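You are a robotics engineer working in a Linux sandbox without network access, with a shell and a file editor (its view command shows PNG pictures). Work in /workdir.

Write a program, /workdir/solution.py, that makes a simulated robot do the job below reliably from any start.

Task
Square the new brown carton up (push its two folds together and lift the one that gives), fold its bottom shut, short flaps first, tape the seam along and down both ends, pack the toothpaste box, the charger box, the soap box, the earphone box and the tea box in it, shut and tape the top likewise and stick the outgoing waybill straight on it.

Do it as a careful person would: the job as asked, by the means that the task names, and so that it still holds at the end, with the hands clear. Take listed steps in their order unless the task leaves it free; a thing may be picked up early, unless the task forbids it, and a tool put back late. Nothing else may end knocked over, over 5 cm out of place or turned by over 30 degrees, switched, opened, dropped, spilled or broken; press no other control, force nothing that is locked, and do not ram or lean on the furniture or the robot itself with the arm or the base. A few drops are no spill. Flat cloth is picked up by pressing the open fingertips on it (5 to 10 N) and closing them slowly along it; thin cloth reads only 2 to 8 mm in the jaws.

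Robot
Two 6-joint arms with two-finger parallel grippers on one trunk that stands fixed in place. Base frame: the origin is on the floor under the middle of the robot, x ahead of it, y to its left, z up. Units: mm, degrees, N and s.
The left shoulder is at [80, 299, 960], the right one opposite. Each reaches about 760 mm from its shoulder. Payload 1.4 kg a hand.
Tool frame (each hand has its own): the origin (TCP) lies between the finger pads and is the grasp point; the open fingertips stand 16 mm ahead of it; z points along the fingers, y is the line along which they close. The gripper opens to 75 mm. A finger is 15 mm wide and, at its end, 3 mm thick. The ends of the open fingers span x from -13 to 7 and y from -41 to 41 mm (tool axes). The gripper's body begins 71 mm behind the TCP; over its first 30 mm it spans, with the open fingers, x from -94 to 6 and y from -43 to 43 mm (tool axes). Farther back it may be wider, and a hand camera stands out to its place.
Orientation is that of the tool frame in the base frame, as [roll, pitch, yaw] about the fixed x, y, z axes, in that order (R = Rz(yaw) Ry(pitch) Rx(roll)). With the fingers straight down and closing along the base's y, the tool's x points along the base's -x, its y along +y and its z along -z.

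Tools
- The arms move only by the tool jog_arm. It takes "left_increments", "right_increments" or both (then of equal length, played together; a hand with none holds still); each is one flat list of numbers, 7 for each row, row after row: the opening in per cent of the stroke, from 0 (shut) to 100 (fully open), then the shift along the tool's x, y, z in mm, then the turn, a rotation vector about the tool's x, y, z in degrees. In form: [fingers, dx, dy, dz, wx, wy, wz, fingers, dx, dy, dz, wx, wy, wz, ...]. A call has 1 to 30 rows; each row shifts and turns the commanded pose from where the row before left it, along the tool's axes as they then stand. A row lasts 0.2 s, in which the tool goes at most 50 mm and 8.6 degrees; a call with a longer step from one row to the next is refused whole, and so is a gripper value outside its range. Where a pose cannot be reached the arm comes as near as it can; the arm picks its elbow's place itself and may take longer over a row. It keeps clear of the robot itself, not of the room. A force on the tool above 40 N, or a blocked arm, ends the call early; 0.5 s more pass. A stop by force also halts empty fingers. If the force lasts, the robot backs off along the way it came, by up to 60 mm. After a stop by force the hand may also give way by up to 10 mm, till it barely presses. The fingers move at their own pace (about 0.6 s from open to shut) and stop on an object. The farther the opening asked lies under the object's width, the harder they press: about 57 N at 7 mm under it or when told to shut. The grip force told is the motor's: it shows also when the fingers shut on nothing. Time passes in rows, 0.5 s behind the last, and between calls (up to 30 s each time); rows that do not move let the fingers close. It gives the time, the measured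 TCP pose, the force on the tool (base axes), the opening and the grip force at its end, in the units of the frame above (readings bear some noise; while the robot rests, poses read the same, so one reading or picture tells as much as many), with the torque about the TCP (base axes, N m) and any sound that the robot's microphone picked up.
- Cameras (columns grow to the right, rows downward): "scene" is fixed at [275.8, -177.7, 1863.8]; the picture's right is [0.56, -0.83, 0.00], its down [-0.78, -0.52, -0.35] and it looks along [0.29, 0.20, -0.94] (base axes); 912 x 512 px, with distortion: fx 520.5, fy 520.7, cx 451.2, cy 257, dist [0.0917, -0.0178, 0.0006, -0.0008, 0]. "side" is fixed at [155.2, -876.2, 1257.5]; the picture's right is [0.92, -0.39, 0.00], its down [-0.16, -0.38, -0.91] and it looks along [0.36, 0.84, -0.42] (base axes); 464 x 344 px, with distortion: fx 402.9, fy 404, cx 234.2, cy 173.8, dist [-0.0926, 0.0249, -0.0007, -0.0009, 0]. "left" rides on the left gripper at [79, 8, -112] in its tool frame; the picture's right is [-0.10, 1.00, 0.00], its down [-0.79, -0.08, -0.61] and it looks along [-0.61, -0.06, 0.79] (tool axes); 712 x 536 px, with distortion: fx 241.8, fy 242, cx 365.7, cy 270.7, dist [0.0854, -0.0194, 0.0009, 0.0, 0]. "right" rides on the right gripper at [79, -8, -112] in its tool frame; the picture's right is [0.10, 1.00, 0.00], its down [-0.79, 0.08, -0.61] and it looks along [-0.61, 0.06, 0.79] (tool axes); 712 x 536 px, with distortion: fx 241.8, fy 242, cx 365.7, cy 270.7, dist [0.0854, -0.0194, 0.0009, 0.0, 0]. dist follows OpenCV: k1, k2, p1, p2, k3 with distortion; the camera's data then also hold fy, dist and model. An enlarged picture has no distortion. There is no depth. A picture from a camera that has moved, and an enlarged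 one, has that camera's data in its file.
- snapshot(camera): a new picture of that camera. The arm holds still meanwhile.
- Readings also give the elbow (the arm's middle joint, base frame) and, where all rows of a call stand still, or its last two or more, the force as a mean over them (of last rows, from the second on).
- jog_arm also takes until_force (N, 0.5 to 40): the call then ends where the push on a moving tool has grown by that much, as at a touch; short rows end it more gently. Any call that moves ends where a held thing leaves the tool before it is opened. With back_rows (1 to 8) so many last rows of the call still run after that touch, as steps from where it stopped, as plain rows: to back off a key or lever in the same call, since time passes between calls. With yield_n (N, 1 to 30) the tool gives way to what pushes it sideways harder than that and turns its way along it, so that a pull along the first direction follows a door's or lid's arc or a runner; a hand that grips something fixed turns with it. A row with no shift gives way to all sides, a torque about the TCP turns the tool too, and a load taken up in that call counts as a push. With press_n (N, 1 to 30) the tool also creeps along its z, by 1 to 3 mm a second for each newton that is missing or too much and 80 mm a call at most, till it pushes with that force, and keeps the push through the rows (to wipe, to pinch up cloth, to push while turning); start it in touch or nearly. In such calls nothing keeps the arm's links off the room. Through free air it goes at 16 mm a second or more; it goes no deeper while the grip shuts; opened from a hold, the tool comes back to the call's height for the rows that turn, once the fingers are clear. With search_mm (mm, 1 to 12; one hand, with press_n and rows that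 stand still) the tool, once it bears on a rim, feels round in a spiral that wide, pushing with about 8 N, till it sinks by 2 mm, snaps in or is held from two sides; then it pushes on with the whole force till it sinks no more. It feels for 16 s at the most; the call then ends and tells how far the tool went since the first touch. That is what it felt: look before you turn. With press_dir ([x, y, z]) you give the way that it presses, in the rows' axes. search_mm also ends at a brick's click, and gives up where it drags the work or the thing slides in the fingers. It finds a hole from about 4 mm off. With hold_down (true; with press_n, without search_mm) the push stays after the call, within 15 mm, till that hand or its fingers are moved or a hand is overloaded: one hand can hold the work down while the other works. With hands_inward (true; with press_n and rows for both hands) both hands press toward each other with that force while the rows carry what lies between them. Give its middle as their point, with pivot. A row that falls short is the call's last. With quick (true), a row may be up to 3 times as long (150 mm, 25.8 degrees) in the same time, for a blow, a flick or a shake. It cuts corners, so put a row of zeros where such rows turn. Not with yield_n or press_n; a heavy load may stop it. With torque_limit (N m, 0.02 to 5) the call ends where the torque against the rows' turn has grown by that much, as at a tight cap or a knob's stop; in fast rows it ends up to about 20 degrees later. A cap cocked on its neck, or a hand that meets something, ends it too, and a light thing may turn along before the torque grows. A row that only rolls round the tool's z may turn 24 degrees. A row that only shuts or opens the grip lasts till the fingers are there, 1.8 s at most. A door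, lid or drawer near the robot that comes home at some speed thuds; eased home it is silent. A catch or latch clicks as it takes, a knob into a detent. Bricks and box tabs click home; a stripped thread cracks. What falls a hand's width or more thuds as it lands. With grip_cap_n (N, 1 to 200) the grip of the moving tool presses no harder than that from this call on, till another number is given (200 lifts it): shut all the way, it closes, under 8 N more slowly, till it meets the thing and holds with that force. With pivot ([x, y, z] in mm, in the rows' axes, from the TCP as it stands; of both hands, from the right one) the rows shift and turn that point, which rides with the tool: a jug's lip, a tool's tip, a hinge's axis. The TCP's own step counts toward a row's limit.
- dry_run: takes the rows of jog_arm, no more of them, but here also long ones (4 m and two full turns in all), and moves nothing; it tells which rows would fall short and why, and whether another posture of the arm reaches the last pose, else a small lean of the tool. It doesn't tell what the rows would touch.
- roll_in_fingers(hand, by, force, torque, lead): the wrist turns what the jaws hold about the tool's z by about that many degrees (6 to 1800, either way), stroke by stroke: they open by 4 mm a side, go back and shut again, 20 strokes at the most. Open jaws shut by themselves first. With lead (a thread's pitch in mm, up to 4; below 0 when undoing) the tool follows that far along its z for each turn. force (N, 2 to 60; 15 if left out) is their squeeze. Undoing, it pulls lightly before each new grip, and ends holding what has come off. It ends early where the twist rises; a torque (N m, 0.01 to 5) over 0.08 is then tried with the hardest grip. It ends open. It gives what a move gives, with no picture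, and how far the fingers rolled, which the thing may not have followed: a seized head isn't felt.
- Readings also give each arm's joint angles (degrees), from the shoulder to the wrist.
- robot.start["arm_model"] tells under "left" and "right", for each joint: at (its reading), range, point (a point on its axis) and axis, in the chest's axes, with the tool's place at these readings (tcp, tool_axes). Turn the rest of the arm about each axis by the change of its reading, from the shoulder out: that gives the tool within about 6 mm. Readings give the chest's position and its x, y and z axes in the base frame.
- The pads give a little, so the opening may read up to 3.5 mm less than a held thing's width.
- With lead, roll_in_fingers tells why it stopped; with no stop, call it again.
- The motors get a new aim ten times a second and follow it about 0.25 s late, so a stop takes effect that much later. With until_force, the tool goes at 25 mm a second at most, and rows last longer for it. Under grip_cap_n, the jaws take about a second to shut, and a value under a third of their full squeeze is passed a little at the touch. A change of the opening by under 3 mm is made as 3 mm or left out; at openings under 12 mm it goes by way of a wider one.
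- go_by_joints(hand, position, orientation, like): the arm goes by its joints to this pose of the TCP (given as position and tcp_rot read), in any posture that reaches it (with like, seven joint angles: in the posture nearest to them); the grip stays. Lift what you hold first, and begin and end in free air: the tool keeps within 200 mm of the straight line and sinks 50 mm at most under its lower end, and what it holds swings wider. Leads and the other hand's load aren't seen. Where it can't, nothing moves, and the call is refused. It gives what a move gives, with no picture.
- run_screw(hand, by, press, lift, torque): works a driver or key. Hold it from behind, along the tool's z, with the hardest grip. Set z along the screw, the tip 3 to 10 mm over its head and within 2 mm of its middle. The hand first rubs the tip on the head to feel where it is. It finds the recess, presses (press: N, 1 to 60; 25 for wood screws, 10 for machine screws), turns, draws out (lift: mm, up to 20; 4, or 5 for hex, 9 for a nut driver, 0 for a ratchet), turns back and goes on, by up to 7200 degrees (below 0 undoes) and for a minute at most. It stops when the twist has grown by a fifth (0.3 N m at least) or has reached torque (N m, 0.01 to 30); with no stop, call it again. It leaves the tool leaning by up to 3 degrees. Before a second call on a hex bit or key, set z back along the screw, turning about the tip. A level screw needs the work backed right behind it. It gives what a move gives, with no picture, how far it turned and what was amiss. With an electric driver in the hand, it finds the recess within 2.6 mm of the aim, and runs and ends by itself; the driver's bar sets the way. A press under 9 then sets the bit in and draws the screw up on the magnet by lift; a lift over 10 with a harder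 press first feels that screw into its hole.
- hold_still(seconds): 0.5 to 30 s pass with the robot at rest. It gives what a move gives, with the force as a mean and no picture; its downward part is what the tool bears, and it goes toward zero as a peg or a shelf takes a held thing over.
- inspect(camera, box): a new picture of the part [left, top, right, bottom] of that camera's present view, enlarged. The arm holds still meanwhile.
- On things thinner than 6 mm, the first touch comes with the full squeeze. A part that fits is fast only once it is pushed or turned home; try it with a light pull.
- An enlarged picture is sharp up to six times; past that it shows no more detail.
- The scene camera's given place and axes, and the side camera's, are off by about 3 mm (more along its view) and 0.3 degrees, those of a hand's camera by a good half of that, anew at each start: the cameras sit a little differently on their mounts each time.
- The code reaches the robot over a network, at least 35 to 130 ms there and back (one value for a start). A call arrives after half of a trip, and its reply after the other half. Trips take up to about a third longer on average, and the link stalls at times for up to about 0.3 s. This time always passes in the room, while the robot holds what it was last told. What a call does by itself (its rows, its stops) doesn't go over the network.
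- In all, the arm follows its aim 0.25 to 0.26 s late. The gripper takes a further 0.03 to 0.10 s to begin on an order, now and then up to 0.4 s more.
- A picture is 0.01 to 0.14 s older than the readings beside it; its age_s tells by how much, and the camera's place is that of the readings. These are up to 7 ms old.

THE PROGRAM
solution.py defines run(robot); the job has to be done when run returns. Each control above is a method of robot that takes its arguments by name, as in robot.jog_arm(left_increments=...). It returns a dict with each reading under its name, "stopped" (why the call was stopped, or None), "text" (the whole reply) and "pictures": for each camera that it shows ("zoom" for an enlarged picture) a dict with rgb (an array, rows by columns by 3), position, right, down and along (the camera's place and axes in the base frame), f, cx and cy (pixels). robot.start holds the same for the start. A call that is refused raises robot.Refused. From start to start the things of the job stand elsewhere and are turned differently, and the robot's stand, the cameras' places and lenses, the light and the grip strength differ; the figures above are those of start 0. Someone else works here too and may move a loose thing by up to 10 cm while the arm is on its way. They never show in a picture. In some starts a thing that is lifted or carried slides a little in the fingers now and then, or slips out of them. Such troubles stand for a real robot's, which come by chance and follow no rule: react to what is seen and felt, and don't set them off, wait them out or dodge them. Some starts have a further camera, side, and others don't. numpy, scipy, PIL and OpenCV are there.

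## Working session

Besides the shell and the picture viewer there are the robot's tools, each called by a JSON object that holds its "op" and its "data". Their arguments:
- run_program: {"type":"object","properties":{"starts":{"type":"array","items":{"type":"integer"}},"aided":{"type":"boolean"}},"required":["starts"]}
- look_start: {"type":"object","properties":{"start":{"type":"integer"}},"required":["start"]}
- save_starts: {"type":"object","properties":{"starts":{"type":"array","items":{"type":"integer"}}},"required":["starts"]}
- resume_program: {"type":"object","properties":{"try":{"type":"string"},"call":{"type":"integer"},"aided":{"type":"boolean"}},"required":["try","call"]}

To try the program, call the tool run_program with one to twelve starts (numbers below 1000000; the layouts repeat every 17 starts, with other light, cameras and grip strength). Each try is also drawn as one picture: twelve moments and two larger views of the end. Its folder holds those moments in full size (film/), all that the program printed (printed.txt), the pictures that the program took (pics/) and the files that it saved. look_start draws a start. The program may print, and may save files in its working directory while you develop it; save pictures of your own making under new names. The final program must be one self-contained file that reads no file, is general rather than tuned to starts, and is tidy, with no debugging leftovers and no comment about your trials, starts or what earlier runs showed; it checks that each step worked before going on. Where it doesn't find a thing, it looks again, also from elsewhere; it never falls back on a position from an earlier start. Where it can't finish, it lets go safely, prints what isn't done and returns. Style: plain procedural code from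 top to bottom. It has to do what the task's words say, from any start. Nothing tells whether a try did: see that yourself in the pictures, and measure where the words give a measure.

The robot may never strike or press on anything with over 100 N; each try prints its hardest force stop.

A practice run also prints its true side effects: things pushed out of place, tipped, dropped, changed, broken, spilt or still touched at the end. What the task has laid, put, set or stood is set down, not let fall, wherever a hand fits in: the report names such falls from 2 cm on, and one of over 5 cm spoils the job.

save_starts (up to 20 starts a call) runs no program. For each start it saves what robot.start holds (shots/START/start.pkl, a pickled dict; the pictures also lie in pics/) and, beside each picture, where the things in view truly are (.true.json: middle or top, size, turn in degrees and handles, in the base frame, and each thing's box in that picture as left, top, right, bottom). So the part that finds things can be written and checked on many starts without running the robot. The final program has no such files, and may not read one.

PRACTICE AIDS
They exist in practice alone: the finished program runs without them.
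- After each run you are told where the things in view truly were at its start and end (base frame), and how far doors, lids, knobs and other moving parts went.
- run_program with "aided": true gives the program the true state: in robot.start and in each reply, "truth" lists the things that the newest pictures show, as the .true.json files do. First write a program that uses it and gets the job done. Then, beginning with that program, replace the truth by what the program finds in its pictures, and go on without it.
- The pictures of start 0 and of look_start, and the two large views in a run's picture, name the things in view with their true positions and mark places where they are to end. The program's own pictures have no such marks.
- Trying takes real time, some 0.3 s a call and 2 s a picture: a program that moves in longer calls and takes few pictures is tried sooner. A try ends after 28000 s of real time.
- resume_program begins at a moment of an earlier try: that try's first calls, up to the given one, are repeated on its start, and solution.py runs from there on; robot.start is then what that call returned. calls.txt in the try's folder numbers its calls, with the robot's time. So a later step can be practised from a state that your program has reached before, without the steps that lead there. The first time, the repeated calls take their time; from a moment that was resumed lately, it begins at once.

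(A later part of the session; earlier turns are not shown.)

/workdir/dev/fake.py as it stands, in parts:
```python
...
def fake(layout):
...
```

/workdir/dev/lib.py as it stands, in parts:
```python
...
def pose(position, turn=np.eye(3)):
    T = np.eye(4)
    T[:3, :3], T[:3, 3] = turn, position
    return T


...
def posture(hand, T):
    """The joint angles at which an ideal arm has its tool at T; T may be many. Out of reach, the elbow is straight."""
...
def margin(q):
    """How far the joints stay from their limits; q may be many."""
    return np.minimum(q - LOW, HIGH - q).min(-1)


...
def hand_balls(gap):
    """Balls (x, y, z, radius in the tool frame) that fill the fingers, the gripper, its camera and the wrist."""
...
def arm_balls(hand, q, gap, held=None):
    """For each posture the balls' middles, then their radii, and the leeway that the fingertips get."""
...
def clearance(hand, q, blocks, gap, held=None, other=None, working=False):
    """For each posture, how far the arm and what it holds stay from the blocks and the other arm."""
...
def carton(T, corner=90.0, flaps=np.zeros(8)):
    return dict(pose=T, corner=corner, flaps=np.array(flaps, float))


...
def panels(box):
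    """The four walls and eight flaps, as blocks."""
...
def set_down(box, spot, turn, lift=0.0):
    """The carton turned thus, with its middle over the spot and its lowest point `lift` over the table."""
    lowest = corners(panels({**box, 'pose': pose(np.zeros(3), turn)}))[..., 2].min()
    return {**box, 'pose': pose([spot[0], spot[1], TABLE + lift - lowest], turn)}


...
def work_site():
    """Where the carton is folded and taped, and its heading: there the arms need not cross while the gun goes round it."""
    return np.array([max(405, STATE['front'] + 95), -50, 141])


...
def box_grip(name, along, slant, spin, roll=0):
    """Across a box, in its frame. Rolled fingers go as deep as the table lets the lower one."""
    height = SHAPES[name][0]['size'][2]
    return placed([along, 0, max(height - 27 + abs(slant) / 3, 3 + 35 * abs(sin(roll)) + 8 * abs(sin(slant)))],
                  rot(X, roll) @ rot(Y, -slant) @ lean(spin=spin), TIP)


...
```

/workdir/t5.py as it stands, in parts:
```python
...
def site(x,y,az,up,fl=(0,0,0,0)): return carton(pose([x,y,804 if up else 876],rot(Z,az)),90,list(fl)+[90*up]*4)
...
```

```bash
cd /workdir; cat src/g_open.py src/h_flaps.py
```

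```text
# ---------------------------------------------------------------- handling the carton

def left_fold():
    """On the table under the lying carton's left fold: y points along the long walls, away from the carton."""
    box = STATE['carton']
    return pose(box['pose'][:3, 3] * [1, 1, 0] + TABLE * Z, rot(Z, seam_heading(box) - 90)) @ shift(0, (LENGTH + WIDTH * cos(box['corner'])) / 2)


def at_left_fold(F, pitch, aside, slide, up, roll=35):
    return F @ placed([aside, -slide, up], rot(Y, -pitch) @ rot(X, -roll) @ lean(), TIP - 3 * Y)


def site_of(box):
    return np.r_[box['pose'][:2, 3], seam_heading(box)]


def drag_carton(site, span):
    """Slides the carton to a site under two fingertips, which press on its top this far from its middle."""
    box = STATE['carton']
    top = corners(panels(box))[..., 2].max() - 1
    stations = 2 + int(np.abs(site - site_of(box)) @ [1, 1, 2] / 60)
    frames = [pose([*at[:2], top], rot(Z, at[2] - 90)) for at in np.linspace(site_of(box), site, stations)]
    options = [(inward, tilt, ahead) for inward in (0, 30, 60) for tilt in (0, 10, 20, 30, 40) for ahead in (-30, 0, 30)]
    ways, other = {}, None
    for hand in HANDS:
        tries = np.array([[placed(xf(F, [ahead, span * SIDE[hand], 0]), lean(-inward * SIDE[hand], tilt), TIP) for F in frames]
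                          for inward, tilt, ahead in options])
        scores = rate(hand, np.concatenate([shift(z=25) @ tries[:, :1], tries], 1), surroundings('carton'), 0)
        ways[hand] = choose('press on the carton', tries, np.minimum(scores, 20) + [sin(o[0]) * o[1] / 4 - abs(o[2]) / 10 for o in options])
    bring({hand: shift(z=25) @ ways[hand][0] for hand in HANDS}, 0)
    if carton_moved():
        return drag_carton(site, span)
    follow(10, **{hand: [way[0], (way[0], -8 * Z)] for hand, way in ways.items()})
    for k in range(1, stations):
        follow(10, **{hand: (way[k], 2.5 * unit(way[k][:3, 3] - way[k - 1][:3, 3]) - 8 * Z) for hand, way in ways.items()})
        for hand in HANDS:
            trim(hand, Z, 0.7, turning=False)
        report('dragged')
    for hand in HANDS:
        relax(hand)
    follow(10, **{hand: [way[-1], lifted(hand, 45, way[-1])] for hand, way in ways.items()})
    STATE['carton'] = moved(box, site, 1, 0, 0)


def slide_flat_carton():
    """Slides the flat carton to where both arms are strong, square to the robot."""
    now = site_of(STATE['carton'])
    best = np.array([max(375, STATE['front'] + 90), 20, 90])
    sites = [np.array([x, y, seam]) for x in best[0] + np.arange(-45, 61, 15) for y in now[1] + np.arange(-30, 31, 10) for seam in (83, 90, 97)]

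    def sheet(site):
        return [block([*site[:2], TABLE], site[2], [374, 252, 10])]

    site = choose('lay the carton', sites, [50 + min(20, room_for(sheet(site))) + min(0, room_for(sheet((site + now) / 2)))
                                            - np.abs(site - best) @ [0.3, 0.1, 1] for site in sites])
    if np.abs(site - now) @ [1, 1, 3] > 25:
        drag_carton(site, 115)
        find_carton(corner=0.1)
        report('slid')


def push_folds_together(force, roll):
    """Squeezes the flat carton between the shut fingers and lifts it until it gives. Tells whether it did."""
    F = left_fold()
    along, free = F[:3, 1], surroundings('carton')

    def right_at(pitch, aside, slide, angle, up=0):
        place = [aside, -slide - LENGTH - 3 - WIDTH * cos(angle), 140 * sin(angle) + up]
        return F @ placed(place, rot(Y, -pitch) @ rot(X, 3 + angle / 6) @ lean(), TIP + 3 * Y)

    options = [(pitch, aside) for pitch in (0, 8, 16, 24, 32) for aside in (0, -15, 15)]
    cost = np.array([pitch / 4 + abs(aside) / 5 for pitch, aside in options])
    low = choose('reach the left fold', options, np.minimum(15, rate(
        'left', [[at_left_fold(F, *o, slide, 0) for slide in (-10, 60)] for o in options], free, 0) + 12) - cost + 12)
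    high = choose('reach the right fold', options, np.minimum(15, rate(
        'right', [[right_at(*o, 8, 0), right_at(*o, 60, 100)] for o in options], free, 0) + 6) - cost + 12)

    def left(slide, up, push=None, down=0):
        T = at_left_fold(F, *low, slide, up, roll)
        return T if push is None else (T, -push * along - down * Z)

    def right(slide, angle, up, push=None, down=0):
        T = right_at(*high, slide, angle, up)
        return T if push is None else (T, push * along - down * Z)

    def width():
        return (xf(where('left'), TIP) - xf(where('right'), TIP)) @ along

    bring({'left': left(-10, 22), 'right': right(8, 0, 22)}, 0)
    if carton_moved():
        return False
    follow(6, left=[left(-8, 0), left(-8, 3, 0, 4), left(0, 3, 6, 4)], right=[right(7, 0, -4), right(7, 0, 0, 0, 3), right(0, 0, 0, 6, 4)])
    follow(10, left=left(0, 3, force, 4), right=right(0, 0, 0, min(force, 17), 0.6 * force))
    flat = width()
    follow(6, left=left(0, 28, force), right=right(0, 0, 0, min(force, 17), 0.6 * force))
    report('left up')
    follow(8, left=[left(0, 28, force), left(0, 8, 15)], right=[right(0, 6, 6, min(force, 18)), right(0, 22, 4, 15)])
    report('right up %.0f' % (flat - width()))
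    gave = flat - width() > 8
    if gave:
        stations = [(32, 10), (45, 7), (62, 6), (80, 5), (95, 5)]
        follow(10, left=[left(0, 4, push, 1) for _, push in stations], right=[right(0, angle, 0, push) for angle, push in stations])
        follow(12, left=[left(0, 16, 5), left(60, 16, 5)], right=[right(0, 95, 0, 5), right(60, 95, 0, 5)])
        report('open')
        follow(12, left=[left(60, 16, 2), left(55, 16), left(40, 20), left(20, 45)],
               right=[right(60, 75, 0, 2), right(60, 55, 0), right(60, 30, 0), right(85, 30, 45)])
        STATE['carton'] = set_down({**STATE['carton'], 'corner': 45}, xf(F, [0, -60 - (LENGTH + WIDTH * cos(45)) / 2, 0]), STATE['carton']['pose'][:3, :3])
    else:
        follow(10, left=[left(0, 3, 4, 2), left(-10, 15)], right=[right(0, 0, 0, 4, 2), right(10, 0, 15)])
    return gave


def bend_past_square():
    """Takes the raised fold between the open fingers and bends the walls well past square, since they spring back."""
    F, box = left_fold(), STATE['carton']
    along, free, corner = F[:3, 1], surroundings('carton'), box['corner']

    def right_at(pitch, angle, up=0, back=0):
        place = [0, -back - LENGTH - 3 - WIDTH * cos(angle), 138 * sin(angle) - 1 + up]
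        return F @ placed(place, rot(Y, -pitch) @ rot(X, 24) @ lean(), TIP - 20 * Y)

    pitches = [0, 8, 16, 24, 32]
    low = choose('reach the left fold', pitches, rate('left', [[at_left_fold(F, p, 0, -12, 0)] for p in pitches], free, 0) + 10)
    high = choose('reach the right fold', pitches, rate('right', [[right_at(p, a) for a in (corner, 90, 135)] for p in pitches], free, 40))
    bring({'left': at_left_fold(F, low, 0, -14, 22), 'right': right_at(high, corner, 30, 10)}, {'left': 0, 'right': 53})
    follow(10, left=at_left_fold(F, low, 0, -10, 0), right=right_at(high, corner, 0, 8))
    angles = np.linspace(corner, 100, 4)
    follow(10, left=[(at_left_fold(F, low, 0, 0, 2), -4 * along - 3 * Z)],
           right=[(right_at(high, angle), 3 * along - np.clip(angle - 55, 0, 42) / 6 * Z) for angle in angles])
    report('square')
    follow(20, left=[at_left_fold(F, low, 0, -20, 8), at_left_fold(F, low, 0, -70, 70)])
    STATE['carton'] = set_down({**box, 'corner': 125}, xf(F, [0, -70, 0]), box['pose'][:3, :3])
    park('left')
    follow(10, right=[(right_at(high, angle), -3 * Z) for angle in (110, 120, 130, 138)])
    report('over')
    wait(10)
    follow(10, right=[right_at(high, angle, 5) for angle in (125, 110, 95, 80)] + [right_at(high, 80, 50)])
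    STATE['carton'] = set_down({**box, 'corner': 85}, xf(F, [0, -116, 0]), box['pose'][:3, :3])
    park('right')


def square_up():
    slide_flat_carton()
    for force, roll in ((21, 38), (23, 35), (23, 41), (26, 38), (26, 32), (28, 40), (28, 35)):
        if push_folds_together(force, roll):
            find_carton(corner=30)
            report('rests')
            if STATE['carton']['corner'] > 20:
                break
    else:
        fail('the carton does not open')
    bend_past_square()
    find_carton(corner=15)
    report('squared')


def work_site():
    """Where the carton is folded and taped, and its heading: there the arms need not cross while the gun goes round it."""
    return np.array([max(405, STATE['front'] + 95), -50, 141])


def moved(box, site, share, roll, lift):
    """The carton when it has gone this share of the way to a site, rolled about its length and lifted."""
    now = site_of(box)
    x, y, seam = now + (site - now) * share
    return set_down(box, (x, y), rot(Z, seam) @ rot(X, roll) @ rot(Z, -now[2]) @ box['pose'][:3, :3], lift)


def stand_up():
    """Pinches the upper flap of the lying carton and stands it up at the work site, with that end on top."""
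    box, site = STATE['carton'], work_site()
    way = [moved(box, site, *step) for step in ((0, 0, 0), (0, 12, 6), (0.2, 25, 22), (0.5, 45, 26))]
    standing = moved(box, site, 1, 90, 0)
    edge = pose(xf(standing['pose'], [0, WIDTH / 2, 0]) * [1, 1, 0] + TABLE * Z, rot(Z, site[2]))
    way += [{**box, 'pose': edge @ pose(lift * Z, rot(X, -tilt)) @ inv(edge) @ standing['pose']} for tilt, lift in ((18, 20), (18, 0), (10, 0), (3, 0))]
    bends = (-16, -6, 0, 0, 0, 0, 7, 14)

    def pinching(slant, flip, aside):
        grip = pose([aside, BOARD / 2, 52], rot(Y, slant) @ axes(-Z, flip * Y))
        poses = [b['pose'] @ flap_frame(3, bend, b['corner']) @ grip for b, bend in zip(way, bends)]
        poses[0][:3, 3] = (box['pose'] @ flap_frame(3, box['flaps'][3], box['corner']) @ grip)[:3, 3]
        return [poses[0] @ shift(z=-60)] + poses + [pose(poses[-1][:3, 3] + 62 * Z, rot(edge[:3, 0], -12) @ poses[-1][:3, :3])]

    options = [(slant, flip, aside) for slant in range(-15, 61, 15) for flip in (1, -1) for aside in (-75, -50, -25, 0)]
    scores = rate('right', [pinching(*o) for o in options], surroundings('carton'), 37)
    poses = pinching(*choose('pinch the flap', options, np.minimum(scores, 20) + [o[2] / 15 for o in options]))
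    travel('right', poses[0], surroundings(), 50)
    settle('right')
    if carton_moved():
        return stand_up()
    follow(15, right=poses[1])
    fingers(5, right=0)
    report('pinched %.1f' % finger_gap('right'))
    follow(12, 4, right=poses[2:6])
    report('up')
    settle('right', within=4)
    follow(8, 3, right=poses[6:9])
    report('down')
    fingers(4, right=25)
    follow(15, openings={'right': 70}, right=poses[9])
    STATE['carton'] = standing
    park('right')
    find_carton(corner=4)
    report('stands')


def lay_down():
    """Squeezes the standing carton between two fingertips and tips it away from the robot, on to its side.

    The tips hold only while they stand nearly square to the walls, so they keep their slant and spin as the carton rolls.
    """
    box = STATE['carton']
    C = box['pose']
    rolls = (0, 12, 26, 42, 58, 74, 88)
    way = [moved(box, site_of(box), 0, roll, 5 * sin(2 * roll))['pose'] for roll in rolls]
    ways, pushes = {}, {}
    for k, hand in enumerate(HANDS):
        spot = xf(wall_frame(k, box['corner']), [-50 * SIDE[hand], BOARD + 2, -24])
        pushes[hand] = -(C @ wall_frame(k, box['corner']))[:3, 1]
        slants = [cos(15) * pushes[hand] + sin(15) * C[:3, :3] @ [0, -sin(pitch), -cos(pitch)] for pitch in range(20, 101, 10)]
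        tries = np.array([[placed(xf(T, spot), axes(along, rot(C[:3, 0], spin + roll) @ Z), TIP) for roll, T in zip(rolls, way)]
                          for along in slants for spin in range(0, 360, 15)])
        ends = pose(-30 * pushes[hand]) @ tries[:, [0, -1]]
        ways[hand] = choose('take the carton by its ends', tries, overall(*(rate(hand, poses, surroundings('carton'), 0) for poses in (tries, ends))))

    def holding(k, inward, force=0):
        return {hand: (pose(inward * pushes[hand]) @ ways[hand][k], force * pushes[hand]) for hand in HANDS}

    bring({hand: T for hand, (T, _) in holding(0, -25).items()}, 0)
    if carton_moved():
        return lay_down()
    report('near')
    follow(6, **holding(0, 2))
    follow(8, **holding(0, 4, 9))
    report('squeezed')
    for k in range(1, len(rolls)):
        follow(10, 4, **holding(k, 4, 9))
        for hand in HANDS:
            trim(hand, pushes[hand], 0.5, turning=False)
        report('rolled')
    for hand in HANDS:
        relax(hand)
    follow(8, **holding(-1, 0))
    follow(12, **holding(-1, -30))
    lying = moved(box, site_of(box), 0, 90, 0)['pose'] @ pose(np.zeros(3), rot(X, 180))
    STATE['carton'] = carton(lying, 180 - box['corner'], box['flaps'][[5, 4, 7, 6, 1, 0, 3, 2]])
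    STATE['flipped'] = True
    withdraw()


def turn_over():
    """Lays the carton on its side with the open end towards the robot, and stands it up on its taped bottom."""
    drag_carton(np.array([max(430, STATE['front'] + 115), 0, 90]), 80)
    withdraw()
    save('turned')
    lay_down()
    save('rolled')
    stand_up()


# ---------------------------------------------------------------- folding the flaps
# A style of folding is the hand's rotation and the point of it that pushes.

FLEX = 0.7      # mm by which fingers and card give for each N, unseen by the motors
FOLDER = ('left', 'right', 'right', 'left')
PUSH_SPOTS = ((0, 58), (-8, 58), (-10, 58), (0, 58))
OVERBENT = 146


def touching(k, style, fold, force=0):
    """The pose in which the hand rests on a flap that is folded thus, and its push."""
    box = STATE['carton']
    frame = box['pose'] @ flap_frame(k, fold, box['corner'])
    return on_face(frame @ shift(0, -FLEX * force), style[0], PUSH_SPOTS[k], style[1]), -force * frame[:3, 1]


def on_flap(k, style, fold, force=0):
    T, push = touching(k, style, fold, force)
    return eased(FOLDER[k], T, style[1]), push


def folding_ways(k, last):
    """The styles in which a flap can be folded this far, the folds and poses that they pass, and their scores.

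    Past square the shut fingers push. Otherwise the upper one of the open fingers does, and the lower one ends on the wall.
    """
    box, hand = STATE['carton'], FOLDER[k]
    wall = (box['pose'] @ wall_frame(k))[:3, :3]
    if last == OVERBENT:
        styles = [(lean(heading(-wall[:, 1]), tilt, spin + half), TIP)
                  for tilt in range(-20, 41, 10) for spin in range(-30, 31, 10) for half in (0, 180)]
    else:
        styles = [(wall @ rot(X, -tilt) @ rot(Y, slant) @ axes(-Z, flip * Y), TIP - 39 * flip * Y)
                  for tilt in (32, 38) for slant in range(-40, 41, 10) for flip in (1, -1)]
    folds, gap = [-22, 20, *np.arange(last, 45, -20)[::-1]], 75 * (last != OVERBENT)
    ways = np.array([eased(hand, [touching(k, style, fold)[0] for fold in folds], style[1]) for style in styles])
    states = [surroundings('carton') + panels(with_folds(box, [k], max(fold, 0))) for fold in folds]
    if k == 1 and gap:
        states[-1] += [panels(with_folds(box, [3], fold))[7] for fold in (30, 60)]
    scores = [rate(hand, ways[:, j:j + 1], state, gap) for j, state in enumerate(states)]
    return styles, folds, ways, np.min(scores + [clearance(hand, posture(hand, ways[:, -1]), panels(box)[k:k + 1], 0) + 12], 0)


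def pinching(held, grip, k, fold):
    """The pose of the hand that pinches one flap while another is folded thus.

    The unbraced carton would shear under the first push; leaning the pinched flap in presses its free end on the table.
    """
    return STATE['carton']['pose'] @ flap_frame(held, np.interp(fold, (30, 80), (18, 8)) * (k == 0)) @ grip


def beside(hand, ways, others):
    """A score for how far each way stays from the other arm; a soft arm is told to go well beyond where it stands."""
    gaps = np.min([clearance(hand, q, [], 40, None, other) for q, other in zip(posture(hand, ways).transpose(1, 0, 2), others)], 0)
    return np.minimum(gaps, gaps / 3)


def overall(*scores):
    """The least of these scores, with a little regard for the others."""
    scores = np.minimum(25, np.broadcast_arrays(*scores))
    return scores.min(0) + scores.sum(0) / 20


def push_flap(k, style, last, anchor):
    """Folds a flap step by step, going on only when the fingers have caught up. anchor gives the other hand's station."""
    hand, fold = FOLDER[k], 36
    ARM[hand]['point'] = style[1]
    follow(10, **{hand: on_flap(k, style, 0)})
    for _ in range(20):
        push = on_flap(k, style, fold, 7.5 + 1.5 * (k > 1))
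        if not follow(12, **{hand: push, other_hand(hand): anchor(fold, push[1] * [1, 1, 0])}):
            break
        report('flap %d %d' % (k, fold))
        _, lag, out = (off_aim(hand) - off_aim(other_hand(hand)) * [1, 1, 0]) @ (STATE['carton']['pose'] @ flap_frame(k, fold))[:3, :3]
        caught_up = lag < 6 + 3 * (fold == 88) and out > -10
        if caught_up and fold == last:
            STATE['carton'] = with_folds(STATE['carton'], [k], 90)
            return
        trim(hand, gain=0.7)
        trim(other_hand(hand), Z, 0.6, turning=False)
        fold = min(last, fold + 13 * caught_up)
    fail('a flap does not fold')


def fold_pinching(k, last, held, s):
    """Folds a flap while the other hand holds the light carton by a standing flap. Unless it is overbent, stays on it."""
    box, hand = STATE['carton'], FOLDER[k]
    holder = other_hand(hand)
    styles, folds, ways, scores = folding_ways(k, last)
    grips = [pose([s, BOARD / 2, 56], rot(Y, slant) @ axes(-Z, flip * Y)) for slant in range(-45, 46, 5) for flip in (1, -1)]
    standing = box['pose'] @ flap_frame(held, box['flaps'][held], box['corner'])
    grip_scores = rate(holder, [[lifted(holder, 45, standing @ grip), standing @ grip, pinching(held, grip, k, 0)] for grip in grips],
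                       surroundings('carton') + [panels(box)[4 + j] for j in range(4) if j != held], 45)
    pairs = [(i, j) for j in np.flatnonzero(grip_scores > -2) for i in np.argsort(-scores)[:25]]
    gaps = {j: beside(hand, ways, [as_obstacle(holder, posture(holder, pinching(held, grips[j], k, fold)), 20) for fold in folds])
            for j in {j for _, j in pairs}}
    i, j = choose('fold a flap', pairs, [overall(scores[i], grip_scores[j], gaps[j][i]) for i, j in pairs])
    print('   apart', [round(scores[i]), round(grip_scores[j]), round(gaps[j][i])])
    style, grip = styles[i], grips[j]
    bring({hand: ways[i][0], holder: lifted(holder, 45, standing @ grip)}, {hand: 100 * (last != OVERBENT), holder: 60})
    if carton_moved():
        return fold_pinching(k, last, held, s)
    follow(12, **{holder: standing @ grip})
    settle(holder)
    fingers(5, **{holder: 0})
    report('pinched %.1f' % finger_gap(holder))
    if not 1 < finger_gap(holder) < 7:
        fail('the flap is not between the fingers')
    follow(8, 4, **{holder: (pinching(held, grip, k, 0), -5 * Z)})
    STATE['carton'] = {**box, 'corner': 90}
    push_flap(k, style, last, lambda fold, push: (pinching(held, grip, k, fold), -push - 5 * Z))
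    pinch = pinching(held, grip, k, last)
    if last == OVERBENT:
        wait(12)
        relax(hand)
        follow(12, **{hand: off_flap(k, style, last), holder: pinch})
    relax(holder)
    follow(**{holder: pinch})
    fingers(4, **{holder: 60})
    follow(15, **{holder: lifted(holder, 45, pinch)})
    return style


def fold_pressing(k):
    """Folds a long flap and stays on it, while the other hand holds the carton where it has just folded one."""
    hand = FOLDER[k]
    styles, folds, ways, scores = folding_ways(k, 88)
    gaps = beside(hand, ways, [other_arm(hand)] * len(folds))
    i = choose('fold a flap', range(len(styles)), overall(scores, gaps))
    print('   apart', [round(scores[i]), round(gaps[i])])
    travel(hand, ways[i][0], surroundings(), 100)
    settle(hand)
    pressing = ARM[other_hand(hand)]['aim']
    push_flap(k, styles[i], 88, lambda fold, push: (pressing, -push - 11 * Z))
    return styles[i]


def off_flap(k, style, last):
    """The stations by which the fingers let a flap spring back and leave it."""
    return [on_flap(k, style, last - 25, 4), on_flap(k, style, 0.55 * last), lifted(FOLDER[k], 35, on_flap(k, style, 0.3 * last)[0])]


def withdraw(flaps=()):
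    for hand in HANDS:
        ARM[hand]['point'] = TIP
        park(hand)
    find_carton(flaps)
    report('rest')


def fold_short_flaps(packed):
    """They are bent far in, so that they stay down; over the boxes there is room for that at one end only."""
    fold_pinching(0, OVERBENT, 1, 0)
    withdraw()
    save('short0')
    if not packed:
        fold_pinching(1, OVERBENT, 3, -85)
        withdraw()
        save('shorts')


def fold_long_flaps(packed):
    if packed:
        short = fold_pinching(1, 92, 3, -85)
        far = fold_pressing(3)
        relax('right')
        follow(15, right=[on_flap(1, short, 90), lifted('right', 50, on_flap(1, short, 50)[0])])
    else:
        far = fold_pinching(3, 88, 2, -25)
    near = fold_pressing(2)
    follow(left=on_flap(3, far, 88, 12), right=on_flap(2, near, 88, 12))
    wait(10)
    for hand in HANDS:
        relax(hand)
    follow(12, left=off_flap(3, far, 90), right=off_flap(2, near, 90))
    STATE['carton'] = with_folds(STATE['carton'], (2, 3), 53)
    withdraw((2, 3))


def fold_flaps(packed):
    fold_short_flaps(packed)
    fold_long_flaps(packed)
```

```bash
cd /workdir; cat src/j_tape.py dev/aid.py dev/fake.py dev/off.py; cat solution.py
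```

```text
# ---------------------------------------------------------------- taping

ROLLER = np.array([230.0, -34, 28])
TAPE_WAY = [(-160, -50, 0), (-125, 0, 0), (-100, 12, 3), (-30, 12, 20), (40, 12, 35), (110, 12, 50), (137, -10, 54), (126, -64, 54), (200, 15, 30)]


def gun_grip(slant, reverse):
    """On the handle, as near to the roll as the fingers' sloping backs allow."""
    along = 42 if reverse else min(42, 23 + slant)
    return pose([along, 0, 25 if reverse else 30], rot(Y, -slant) @ lean(spin=180 * reverse))


def carrying_grip(*places):
    slants = range(40, 0, -5)
    scores = rate('right', [[up @ T @ gun_grip(slant, False) for T in places for up in (np.eye(4), shift(z=85))] for slant in slants],
                  surroundings('gun'), 60)
    return gun_grip(choose('take the gun', slants, np.minimum(scores, 12)), False)


def gun_at(s, z, tilt):
    """The gun with its roller at s along the seam and z over the lid, its handle tilted forward from upright."""
    return STATE['carton']['pose'] @ placed([s, 5, z + LID], rot(Y, tilt) @ np.array([-Z, -X, Y]).T, ROLLER)


def gun_stand():
    """A free place where the gun can be put with one grip and taken with the reverse one, which taping needs."""
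    site = work_site()
    box = [block([*site[:2], TABLE], site[2], [LENGTH + 50, WIDTH + 50, 10])]
    places = [pose([x, y, TABLE], rot(Z, yaw)) for x in range(220, 561, 20) for y in range(-480, -139, 20)
              for yaw in (*range(-110, -39, 10), *range(40, 111, 10))]
    grips = [carrying_grip(THINGS['gun']), gun_grip(0, True), gun_grip(20, True)]
    scores = np.minimum(20, rate('right', [[up @ T @ grip for grip in grips for up in (np.eye(4), shift(z=85))] for T in places], surroundings('gun'), 60))
    for k in np.flatnonzero(scores > -2):
        blocks = bulk('gun', places[k])
        x, y, _ = corners(blocks).reshape(-1, 3).T
        others = box + bulk('feeder', THINGS['feeder'])
        scores[k] = min(scores[k], apart(blocks, others), x.min() - STATE['front'] + 20, y.min() - THINGS['feeder'][1, 3] + 80)
        scores[k] += 0.1 * min(apart(blocks, box), 60)
    return choose('turn the gun', places, scores)


def move_gun(goal):
    grip = pick('right', 'gun', lambda: carrying_grip(THINGS['gun'], goal), 90)
    put('right', 'gun', goal, grip)


def take_gun():
    """Takes the gun from its stand in the reverse grip."""
    def best_grip():
        grips = [gun_grip(slant, True) for slant in range(0, 26, 5)]
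        return choose('hold the gun', grips, np.minimum(
            rate('right', [[THINGS['gun'] @ grip] for grip in grips], surroundings('gun'), 60) + 15,
            rate('right', [[gun_at(*at) @ grip for at in TAPE_WAY] for grip in grips], ROOM + STATE['walls'], 22)))

    grip = pick('right', 'gun', best_grip, 90)
    ARM['right']['point'] = xf(inv(grip), ROLLER)
    return grip


def hold_seam():
    """Presses both long flaps shut with the left hand's open fingers."""
    C = STATE['carton']['pose']

    def above(tilt, height):
        return C @ placed([45, 0, LID + 5 + height], lean(180, tilt), TIP)

    tilts = (30, 35, 40, 45)
    tilt = choose('hold the seam', tilts, rate('left', [[above(t, 0), above(t, 60)] for t in tilts], surroundings('carton'), 55) + np.array(tilts) / 2)
    travel('left', above(tilt, 60), surroundings(), 70)
    settle('left')
    if carton_moved():
        return hold_seam()
    follow(8, left=[above(tilt, 35), (above(tilt, 15), -9 * Z), (above(tilt, 0), -18 * Z)])
    STATE['carton'] = with_folds(STATE['carton'], (2, 3), 90)
    report('held')


def hold_lid(grip):
    """Moves the left hand to the lid's far edge, out of the gun's way, and holds the carton down there."""
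    C = STATE['carton']['pose']
    other = as_obstacle('right', posture('right', np.array([gun_at(*at) @ grip for at in TAPE_WAY[3:]])), 22, ARM['right']['held'])
    places = [C @ placed([s, -66, LID + 3], lean(towards, tilt, spin), TIP) for s in (-20, 20, 60)
              for towards in range(60, 151, 15) for tilt in (25, 35, 45) for spin in range(-180, 180, 30)]
    T = choose('hold the lid', places, rate('left', [[T, shift(z=45) @ T] for T in places], surroundings('carton'), 0, None, other))
    follow(10, left=[ARM['left']['aim'], lifted('left', 60)])
    travel('left', shift(z=45) @ T, surroundings(), 0)
    settle('left')
    follow(8, left=[T, (T, -14 * Z)])


def lay_tape(grip):
    """Rolls the tape up the right end, along the seam and down the left end, and cuts it."""
    C = STATE['carton']['pose']

    def roll(s, z, tilt, inward=0, down=0, gain=0.7):
        force = C[:3, :3] @ [inward, 0, -down]
        follow(8, 3, right=(gun_at(s, z, tilt) @ grip, force), left=(ARM['left']['aim'], ARM['left']['force'] * Z - 0.5 * force * [1, 1, 0]))
        trim('right', unit(force) if force.any() else None, gain)
        s, side, z = xf(inv(C) @ where('right'), ARM['right']['point'])
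        print('  roll', np.round([s, side, z - LID]), round(tilt), *[h[6:] for h in STATE['heard']]); STATE['heard'].clear()
        return s, z - LID

    travel('right', gun_at(-165, -50, 0) @ grip, surroundings())
    settle('right')
    roll(-140, -50, 0)
    roll(-125, -50, 0, 2)
    wall = roll(-123, -50, 0, 5)[0]
    for z, push in ((-32, 5), (-14, 4), (0, 2.5), (8, 2), (14, 2), (20, 2), (26, 2)):
        s, height = roll(wall, z, 0, push, gain=0.5)
        if s > wall + 7:
            break
    s = max(s, wall + 20)
    roll(s, height, 2, gain=0)
    roll(s + 3, 15, 3, down=4, gain=0.5)
    top = roll(s + 6, 15, 4, down=8, gain=0.5)[1]
    for s in np.arange(s + 26, -29, 22):
        top = roll(s, top, (s + 115) / 5, down=8)[1]
    report('first part')
    hold_lid(grip)
    for s in np.linspace(s, 95, 6)[1:]:
        top = roll(s, top, (s + 115) / 4.3, down=8)[1]
    report('second part')
    save('edge')
    roll(108, top, 52, down=5, gain=0.5)
    roll(114, top, 52, down=1, gain=0.3)
    for s, z in ((128, top), (137, 0), (137, -12), (128, -14)):
        roll(s, z, 54, gain=0.4)
    roll(125, -14, 54, -2, gain=0.4)
    wall = roll(124, -14, 54, -5, gain=0.4)[0]
    for z in (-28, -42, -54, -64):
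        wall = roll(wall, z, 54, -5, gain=0.6)[0]
    report('far wall')
    relax('right')
    for at in ((wall + 5, -60, 54), (150, -50, 45), (185, -20, 35), (200, 15, 30), (200, 50, 30)):
        roll(*at, gain=0)
    follow(10, left=[ARM['left']['aim'], lifted('left', 60)])
    report('cut')


def tape_seam():
    grip = take_gun()
    hold_seam()
    STATE['gun'] = grip
    save('gun')
    lay_tape(grip)
    park('left')
    put('right', 'gun', STATE['stand'], grip)
    park('right')
    find_carton(corner=3)
    report('taped')
from lib import *
import lib, pickle, time
from PIL import Image
np.set_printoptions(precision=1,suppress=True,linewidth=170)
ERR16={'left':np.array([0.02,0.13,0.12,-0.37,-0.12,-0.43,-2.,0.09,-0.53]),'right':np.array([0.43,0.36,-0.42,0.25,0.94,-1.0,0.32,0.8,0.])}
TR={}
def truths(cams=('scene','side')):
    seen={}
    for c in cams:
        try: seen.update({t['name']:t for t in STATE['robot'].snapshot(camera=c)['truth']})
        except STATE['robot'].Refused: pass
    TR.update(seen);return seen
def true_carton():
    """in the frame whose z points to the bottom end (or the top, once STATE['flipped']), x towards the left wall"""
    t=truths();n='new brown carton';get=lambda s:t.get((n+' '+s).strip())
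    sides=['left','right','back','front']
    P=[get('left wall'),get('right wall'),get('back wall'),get('')]+[get(f'{s} {e} flap') for e in('bottom','top') for s in sides]
    old=STATE.get('true flaps',np.zeros(8));fl=np.array([p['now'] if p else o for p,o in zip(P[4:],old)]);STATE['true flaps']=fl
    th=P[0]['now'] if P[0] else P[1]['now'] if P[1] else 180-P[2]['now'] if P[2] else STATE.get('true corner',90.);STATE['true corner']=th
    # x to the left wall, z to the bottom: y points from the back wall to the front wall
    order=[0,1,3,2];P=[P[4*j+i] for j in range(3) for i in order];fl=fl[[0,1,3,2,4,5,7,6]]
    C=np.array([b[0] for b in panels(carton(np.eye(4),th,fl))]);k=[i for i,p in enumerate(P) if p]
    A=C[k];B=np.array([P[i]['centre'] for i in k])
    R=Rotation.align_vectors(B-B.mean(0),A-A.mean(0))[0].as_matrix();T=pose(B.mean(0)-R@A.mean(0),R)
    if STATE.get('flipped'):T=T@pose([0,0,0],rot(X,180));th=180-th;fl=fl[[5,4,7,6,1,0,3,2]]
    return carton(T,th,fl)
def report(tag):
    b=true_carton();T=b['pose']
    print(tag,'th',round(b['corner'],1),T[:3,3].round().astype(int),'az %.0f'%heading(T[:3,0]),'xz %.0f'%(100*T[2,0]),'Z',(T[:3,2]*100).round().astype(int),'fl',b['flaps'].round().astype(int),*[off_aim(h).round().astype(int) for h in HANDS],'give',*[int(np.linalg.norm(ARM[h]['sent'][:3,3]-reading(h)[:3,3])) for h in HANDS],*STATE['heard']);STATE['heard'].clear()
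    return b
def fake_find():
    b=report('seen');T=b['pose'];az=heading(T[:3,0]);R=rot(Z,-az)@T[:3,:3]
    a=np.degrees(np.arctan2(R[2,1],R[1,1]));STATE['carton']=set_down(b,T[:2,3],rot(Z,az)@rot(X,90*round(a/90)));return STATE['carton']
def hook():
    lib.report=report;lib.save=save
def save(name='state'):
    STATE.pop('last views',None)
    for v in STATE['whole'].values():v.pop('tint',None)
    pickle.dump((ARM,THINGS,{k:v for k,v in STATE.items() if k not in('robot','reply')}),open(name+'.pkl','wb'));print('saved',name,'at',STATE['reply']['clock'])
def restore(robot,path):
    begin(robot);hook();a,t,s=pickle.load(open('/workdir/runs/'+path+'.pkl','rb'));ARM.update(a);THINGS.update(t);STATE.update(s)
def _proj(c,P):
    q=(np.atleast_2d(P)-c['position'])@np.array([c['right'],c['down'],c['along']]).T
    return q[:,:2]/q[:,2:]*c['f']+[c['cx'],c['cy']]
def shots(name,P,r=200,cams=('side',)):
    for cam in cams:
        c=STATE.setdefault('cams',{}).get(cam)
        if c is None:c=STATE['cams'][cam]=STATE['robot'].snapshot(camera=cam)['pictures'][cam]
        u=_proj(c,P)[0];k=r*c['f']/np.linalg.norm(np.array(P)-c['position']);H,W=c['rgb'].shape[:2]
        p=STATE['robot'].inspect(camera=cam,box=[int(v) for v in(max(0,u[0]-k),max(0,u[1]-k),min(W,u[0]+k),min(H,u[1]+k))])['pictures']['zoom']
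        Image.fromarray(p['rgb']).save(f'{name}_{cam}.png')
def check_things():
    tr=truths();o=[]
    for n,T in THINGS.items():
        k={'gun':'blue tape gun','feeder':'outgoing waybill'}.get(n,n);at={'gun':[93.9,16.4,0],'feeder':[-36,0,0]}.get(n,[0,0,0])
        if k in tr:o+=[n[:5],np.r_[(xf(T,at)-tr[k]['centre'])[:2],wrap(heading(T[:,0])-tr[k]['yaw']-90*(n=='feeder'),180)].round().astype(int)]
    print(*o)
def check_gun(grip):
    g=truths(('scene','side','right')).get('blue tape gun');G=where('right')@inv(grip)
    if g:print('   gun true-model (gun axes)',G[:3,:3].T@(g['centre']-xf(G,[93.9,16.4,29])),g.get('tilt'))
def snap(name,cam):
    Image.fromarray(STATE['robot'].snapshot(camera=cam)['pictures'][cam]['rgb']).save(name+'.png')
def ends(tag='',hands=(('left',1),('right',-1))):
    C=STATE['carton']['pose']
    for hand,s in hands:
        target=xf(C,[112*s,0,20])
        turns=[lean(heading(-s*C[:3,0])+o,t,sp) for o in range(-60,61,15) for t in (30,40,50,60,70) for sp in range(-180,180,30)]
        poses=np.array([placed(target-d*R@SIGHT,R,CAMERA_AT) for R in turns for d in (200,240)])
        sc=rate(hand,poses[:,None],surroundings(),75)
        k=np.argmax(np.minimum(sc,10)+20*((poses[:,:3,:3]@SIGHT)@(-s*C[:3,0])))
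        travel(hand,poses[k],surroundings(),100);wait(.6)
        shots(tag+'end',target,110,(hand,));park(hand)
from off import *
import copy
LAY=pickle.load(open('/workdir/dev/layouts.pkl','rb'))
GUNS={}
class Fake:
    class Refused(Exception):pass
    def __init__(s):
        s.T={h:PARKED[h].copy() for h in HANDS};s.gap={h:75. for h in HANDS};s.t=0;s.n=0;s.width={h:2.6 for h in HANDS};s.start=s.reply()
    def reply(s):
        r=dict(stopped=None,text='',clock=s.t)
        for h in HANDS:
            T=links(h,ARM[h]['q'])[1] if h in ARM and s.n else s.T[h]
            r.update({h+'_position':T[:3,3],h+'_tcp_rot':Rotation.from_matrix(T[:3,:3]).as_euler('xyz',degrees=True),h+'_finger_gap':s.gap[h],h+'_contact_force':np.zeros(3),h+'_grip_force':0})
        return r
    def jog_arm(s,**k):
        s.n+=1
        for h in HANDS:
            if h+'_increments' in k:
                r=np.reshape(k[h+'_increments'],(-1,7));s.gap[h]=max(r[-1,0]*.75,s.width[h]);n=len(r)
        s.t+=.2*n+.6;return s.reply()
    def hold_still(s,seconds):s.t+=seconds;return s.reply()
def fake(layout):
    STATE.clear();ARM.clear();THINGS.clear();r=Fake();begin(r);L=copy.deepcopy(LAY[layout])
    THINGS.update(L['things']);STATE.update(walls=L['walls'],front=L['front'],left=L['left'],carton=flat_carton(*L['flat']))
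    if 'gun' not in THINGS:THINGS['gun']=pose([L['front']+60,L['flat'][1]-300,TABLE])
    lib.report=lambda tag:None;lib.save=lambda n:0;lib.print=lambda *a:None
    lib.find_carton=lambda *a,**k:0
    lib.carton_moved=lambda:False
    def ft(name,hand):r.width[hand]=SHAPES[name][0]['size'][1]-1.5
    lib.find_thing=ft
    def lg(hand,o,f=lib.__dict__.setdefault('_let_go',lib.let_go)):r.width[hand]=2.6;f(hand,o)
    lib.let_go=lg
    lib.find_near=lambda *a:0
    lib.look=lambda *a,**k:None
    LOG.clear();lib.choose=quiet_choose
    return r
LOG=[]
def quiet_choose(what,options,scores):
    b=int(np.argmax(scores));LOG.append(f'{what.split()[0]}:{scores[b]:.0f}')
    if scores[b]<-2:fail('no room to '+what)
    return options[b]
import sys; sys.path.insert(0,'/workdir/dev')
from aid import *
class R:pass
def load(run):
    s=int(run.split('start')[1])%17
    r=R();r.start=pickle.load(open(f'/workdir/shots/{s}/start.pkl','rb'));begin(r);THINGS.clear()
    return pickle.load(open(f'/workdir/runs/{run}/survey.pkl','rb'))
def sheet(ims,cols,w,name='view/m.png'):
    ims=[cv2.resize(np.asarray(i).astype('u1'),(w,int(w*ims[0].shape[0]/ims[0].shape[1])),interpolation=cv2.INTER_AREA) for i in ims];ims+=[ims[0]*0]*(-len(ims)%cols)
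    Image.fromarray(np.vstack([np.hstack(ims[i:i+cols]) for i in range(0,len(ims),cols)])).save('/workdir/'+name)
def overlay(v,blocks=(),lines=None):
    im=np.ascontiguousarray(v['rgb']).copy()
    for C in corners(blocks) if len(blocks) else ():
        for a in range(8):
            for b in(1,2,4):
                if not a&b:
                    u=project(v,np.linspace(C[a],C[a+b],6))
                    if (np.abs(u)<3000).all():cv2.polylines(im,[(u*16).astype('i4')],False,(0,255,255),1,cv2.LINE_AA,4)
    if lines is not None:
        for u in project(v,xf(view_pose(v),lines*100)):cv2.circle(im,tuple(u.round().astype(int)),2,(255,0,0),-1)
    return im
def loadcal(run):
    spot,views,tr=load(run);p,e,a=pickle.load(open('/workdir/view/cal.pkl','rb'))[run];STATE['scene error']=e
    for h in HANDS:ARM[h]['errors']=a[h]
    return p,views,tr
def rest(path):
    s=int(path.split('start')[1].split('/')[0])%17
    r=R();r.start=pickle.load(open(f'/workdir/shots/{s}/start.pkl','rb'));THINGS.clear();restore(r,path)
def thing_blocks(): return [b for n,T in THINGS.items() for b in bulk(n,T)]
def ortho(v,z=TABLE+30,xs=np.arange(800,100,-3),ys=np.arange(650,-650,-3)):
    P=grid(shift(z=z),xs,ys);im=sample(v,v['rgb'],P);w=unhidden(v,P);im[w==0]*=[1,.3,.3];return im
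import sys; sys.path.insert(0,'/workdir/dev')
from aid import *
def run(robot):
    restore(robot,'085_start0/taped')
    turn_over()
    save('upright')
```

```bash
cd /workdir; cat > t20.py <<'E'
import sys; sys.path.insert(0,'/workdir/dev')
from fake import *
r=fake(0);site=work_site()
STATE['carton']=set_down(carton(np.eye(4),90,[0]*4+[90]*4),site[:2],rot(Z,site[2]))
C=STATE['carton']['pose']
for name,(s,y,z) in SLOTS.items():
  for dy in (0,6):
    for roll in (9,13):
        yy=y-np.sign(y)*dy
        lift=SHAPES[name][0]['size'][1]/2*sin(roll)
        T=C@pose([s,yy,z+lift-47],rot(X,roll*np.sign(y)))
        opts=[(a,sl,sp) for a in range(-18,19,6) for sl in range(-25,26,5) for sp in (0,180)]
        grips=np.array([box_grip(name,*o) for o in opts])
        q=posture('left',T@grips)
        m=margin(q);cl=clearance('left',q,ROOM+panels(STATE['carton'])[:8],60,None,None,True)
        k=np.argmax(np.minimum(1.5*m,cl))
        mid,rad,lee=arm_balls('left',q[k],60)
        best=(1e3,)
        for j,(middle,turn,half) in enumerate(panels(STATE['carton'])[:8]):
            d=np.abs((mid[0]-middle)@turn)-half;f=np.linalg.norm(np.maximum(d,0),axis=1)+np.minimum(d.max(1),0)-rad+lee
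            i=np.argmin(f)
            if f[i]<best[0]:best=(f[i],j,i)
        hb=hand_balls(60)
        print(name[:5],yy,roll,opts[k],round(m[k]),round(cl[k]),'panel',best[1],'ball',hb[best[2]] if best[2]<len(hb) else best[2])
E
python3 -W ignore t20.py
```

```text
tooth -40 9 (-18, -15, 180) 25 -2 panel 3 ball [ -4.4  39.4 -60.   11.4]
tooth -40 13 (-18, -15, 180) 24 5 panel 3 ball [ -4.4  39.4 -60.   11.4]
tooth -34 9 (-18, -15, 180) 24 4 panel 3 ball [ -4.4  39.4 -60.   11.4]
tooth -34 13 (-18, -15, 180) 23 8 panel 5 ball [-87.  36. -78.   9.]
charg 36 9 (18, -15, 180) 24 2 panel 2 ball [ -4.4 -39.4 -60.   11.4]
charg 36 13 (12, -20, 180) 35 8 panel 6 ball [ -4.4 -39.4 -60.   11.4]
charg 30 9 (12, -20, 180) 34 8 panel 2 ball [ -4.4 -39.4 -60.   11.4]
charg 30 13 (12, -20, 180) 35 9 panel 4 ball [  79.    0. -118.   22.]
soap  36 9 (-6, -20, 180) 64 0 panel 4 ball [  50.    0. -122.   12.]
soap  36 13 (-6, -20, 180) 65 0 panel 4 ball [  50.    0. -122.   12.]
soap  30 9 (-6, -20, 180) 64 0 panel 4 ball [  50.    0. -122.   12.]
soap  30 13 (-6, -20, 180) 65 0 panel 4 ball [  50.    0. -122.   12.]
earph 34 9 (-18, -15, 180) 23 3 panel 6 ball [ -4.4 -39.4 -60.   11.4]
earph 34 13 (-18, -15, 180) 25 8 panel 4 ball [  79.    0. -118.   22.]
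earph 28 9 (-18, -15, 180) 24 8 panel 4 ball [  79.    0. -118.   22.]
earph 28 13 (-18, -15, 180) 25 8 panel 4 ball [  79.    0. -118.   22.]
tea b -38 9 (-12, -15, 180) 23 1 panel 7 ball [ -4.4  39.4 -60.   11.4]
tea b -38 13 (-18, -15, 180) 18 8 panel 7 ball [ -4.4  39.4 -60.   11.4]
tea b -32 9 (-18, -15, 180) 19 7 panel 7 ball [ -4.4  39.4 -60.   11.4]
tea b -32 13 (-18, -15, 180) 17 8 panel 5 ball [-87. -36. -78.   9.]
```

```bash
cd /workdir; cat runs/092_start0/printed.txt | cut -c1-200 | tail -22; cat pp.sh; grep -n "pinched\|^up\|^down\|stands" runs/070_start0/printed.txt | cut -c1-200
```

```text
rest th 87.5 [435   3 876] az 100 xz 0 Z [  0   0 100] fl [91 93 90 90  1  0  0 -2] [-2  0 -2] [-1  3  1] give 4 6
saved turned at 666.1
take the carton by its ends 25 80
take the carton by its ends 20 0
near th 87.5 [435   3 876] az 100 xz -0 Z [  0   0 100] fl [91 93 90 90  1  0 -1 -2] [-4 -1 -2] [0 0 1] give 4 9
squeezed th 87.5 [438   3 876] az 100 xz 0 Z [  0   0 100] fl [91 92 90 90  1  0 -1 -2] [ 0  1 -1] [ 2 -1 -1] give 12 19
rolled th 87.5 [437   4 890] az 101 xz -1 Z [20  5 98] fl [91 92 90 90  1  0 -1 -2] [-3  1 -3] [ 1 -2 -3] give 14 18
rolled th 87.5 [437   5 900] az 102 xz -2 Z [45 11 89] fl [90 92 90 90  1  0 -1 -2] [-4  2 -3] [ 1 -2 -1] give 15 17
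rolled th 87.5 [429   3 880] az 103 xz -3 Z [87 21 45] fl [90 92 90 90  1  0 -1 -2] [-5  1 -1] [ 3 -4  0] give 14 18
rolled th 87.5 [420   0 865] az 102 xz -1 Z [97 21  8] fl [90 91 90 90  1  0 -1 -2] [-1  2  0] [ 0 -4 -4] give 10 16
rolled th 87.5 [418  -2 847] az 103 xz -1 Z [ 95  21 -21] fl [90 91 90 90  1  0 -1 -2] [1 2 2] [ 2 -4 -1] give 9 20
rolled th 87.5 [422  -1 839] az 105 xz -0 Z [ 93  24 -28] fl [90 91 90 90  1  0 -1 -2] [-5  0 14] [ 2 -5 11] give 15 27
  found [417.  -3.] 102.8 92.1 [ 0.  0.  0.  0. 90. 90. 90. 90.] 0.99
rest th 92.5 [425   2 828] az 103 xz -0 Z [-97 -23   0] fl [ 0  1  1  0 91 90 90 90] [-2 -1  0] [-2  4  1] give 5 6
saved rolled at 702.1
pinch the flap 20 (-15, -1, 0)
pinched 2.7 th 92.5 [424   1 829] az 103 xz 0 Z [-98 -22   1] fl [  0   1   1 -11  91  90  90  90] [-2 -1  0] [ 1  1 12] give 4 20
up th 92.5 [397 -56 841] az 142 xz 2 Z [-18 -26  95] fl [ 0  1  1 -1 91 90 90 90] [-2 -1  0] [-4  1 -4] give 4 5
down th 92.5 [417 -45 811] az 142 xz 0 Z [-7 -9 99] fl [ 0  1  1 10 91 90 90 90] [-2 -1  0] [0 0 6] give 4 7
  found [402. -60.] 143.0 91.0 [ 0.  0.  0.  0. 90. 90. 90. 90.] 0.99
stands th 92.5 [410 -54 802] az 143 xz -0 Z [  0   1 100] fl [ 0  1  1 10 91 90 90 90] [-1 -1  1] [-2  3  1] give 4 4
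saved upright at 731.1
#!/bin/bash
# compact print of a run's log: pp.sh RUN FROM TO
sed -n "${2:-1},${3:-999}p" runs/$1*/printed.txt | sed -E 's/ +/ /g; s/\[ /[/g; s/ xz -?[01] Z \[-?[01] -?[01] 100\]//; s/np.int64//g; s/( -?[01]){4}\] \[/] [/' | cut -c1-170
8:pinched 2.7 th 81.2 [419  28 828] az 95 xz -0 Z [-100   -8    1] fl [  0   0   0 -11   1   0   0   0] [-5  0 -3] [ 1 -3 12] give 3 19
9:up th 81.3 [376 -71 911] az 142 xz 3 Z [-16 -26  95] fl [ 0  0  0 -1  1  0  0  0] [-5  0 -3] [-5  1 -5] give 3 3
10:down th 80.6 [412 -44 884] az 142 xz 0 Z [-7 -9 99] fl [ 0  0  0 10  1  0  0  0] [-5  0 -3] [3 1 7] give 3 7
12:stands th 80.5 [418 -36 876] az 142 xz 0 Z [  0   0 100] fl [ 0  0  0 10  1  0  1  0] [-5  0 -3] [0 3 1] give 3 7
```

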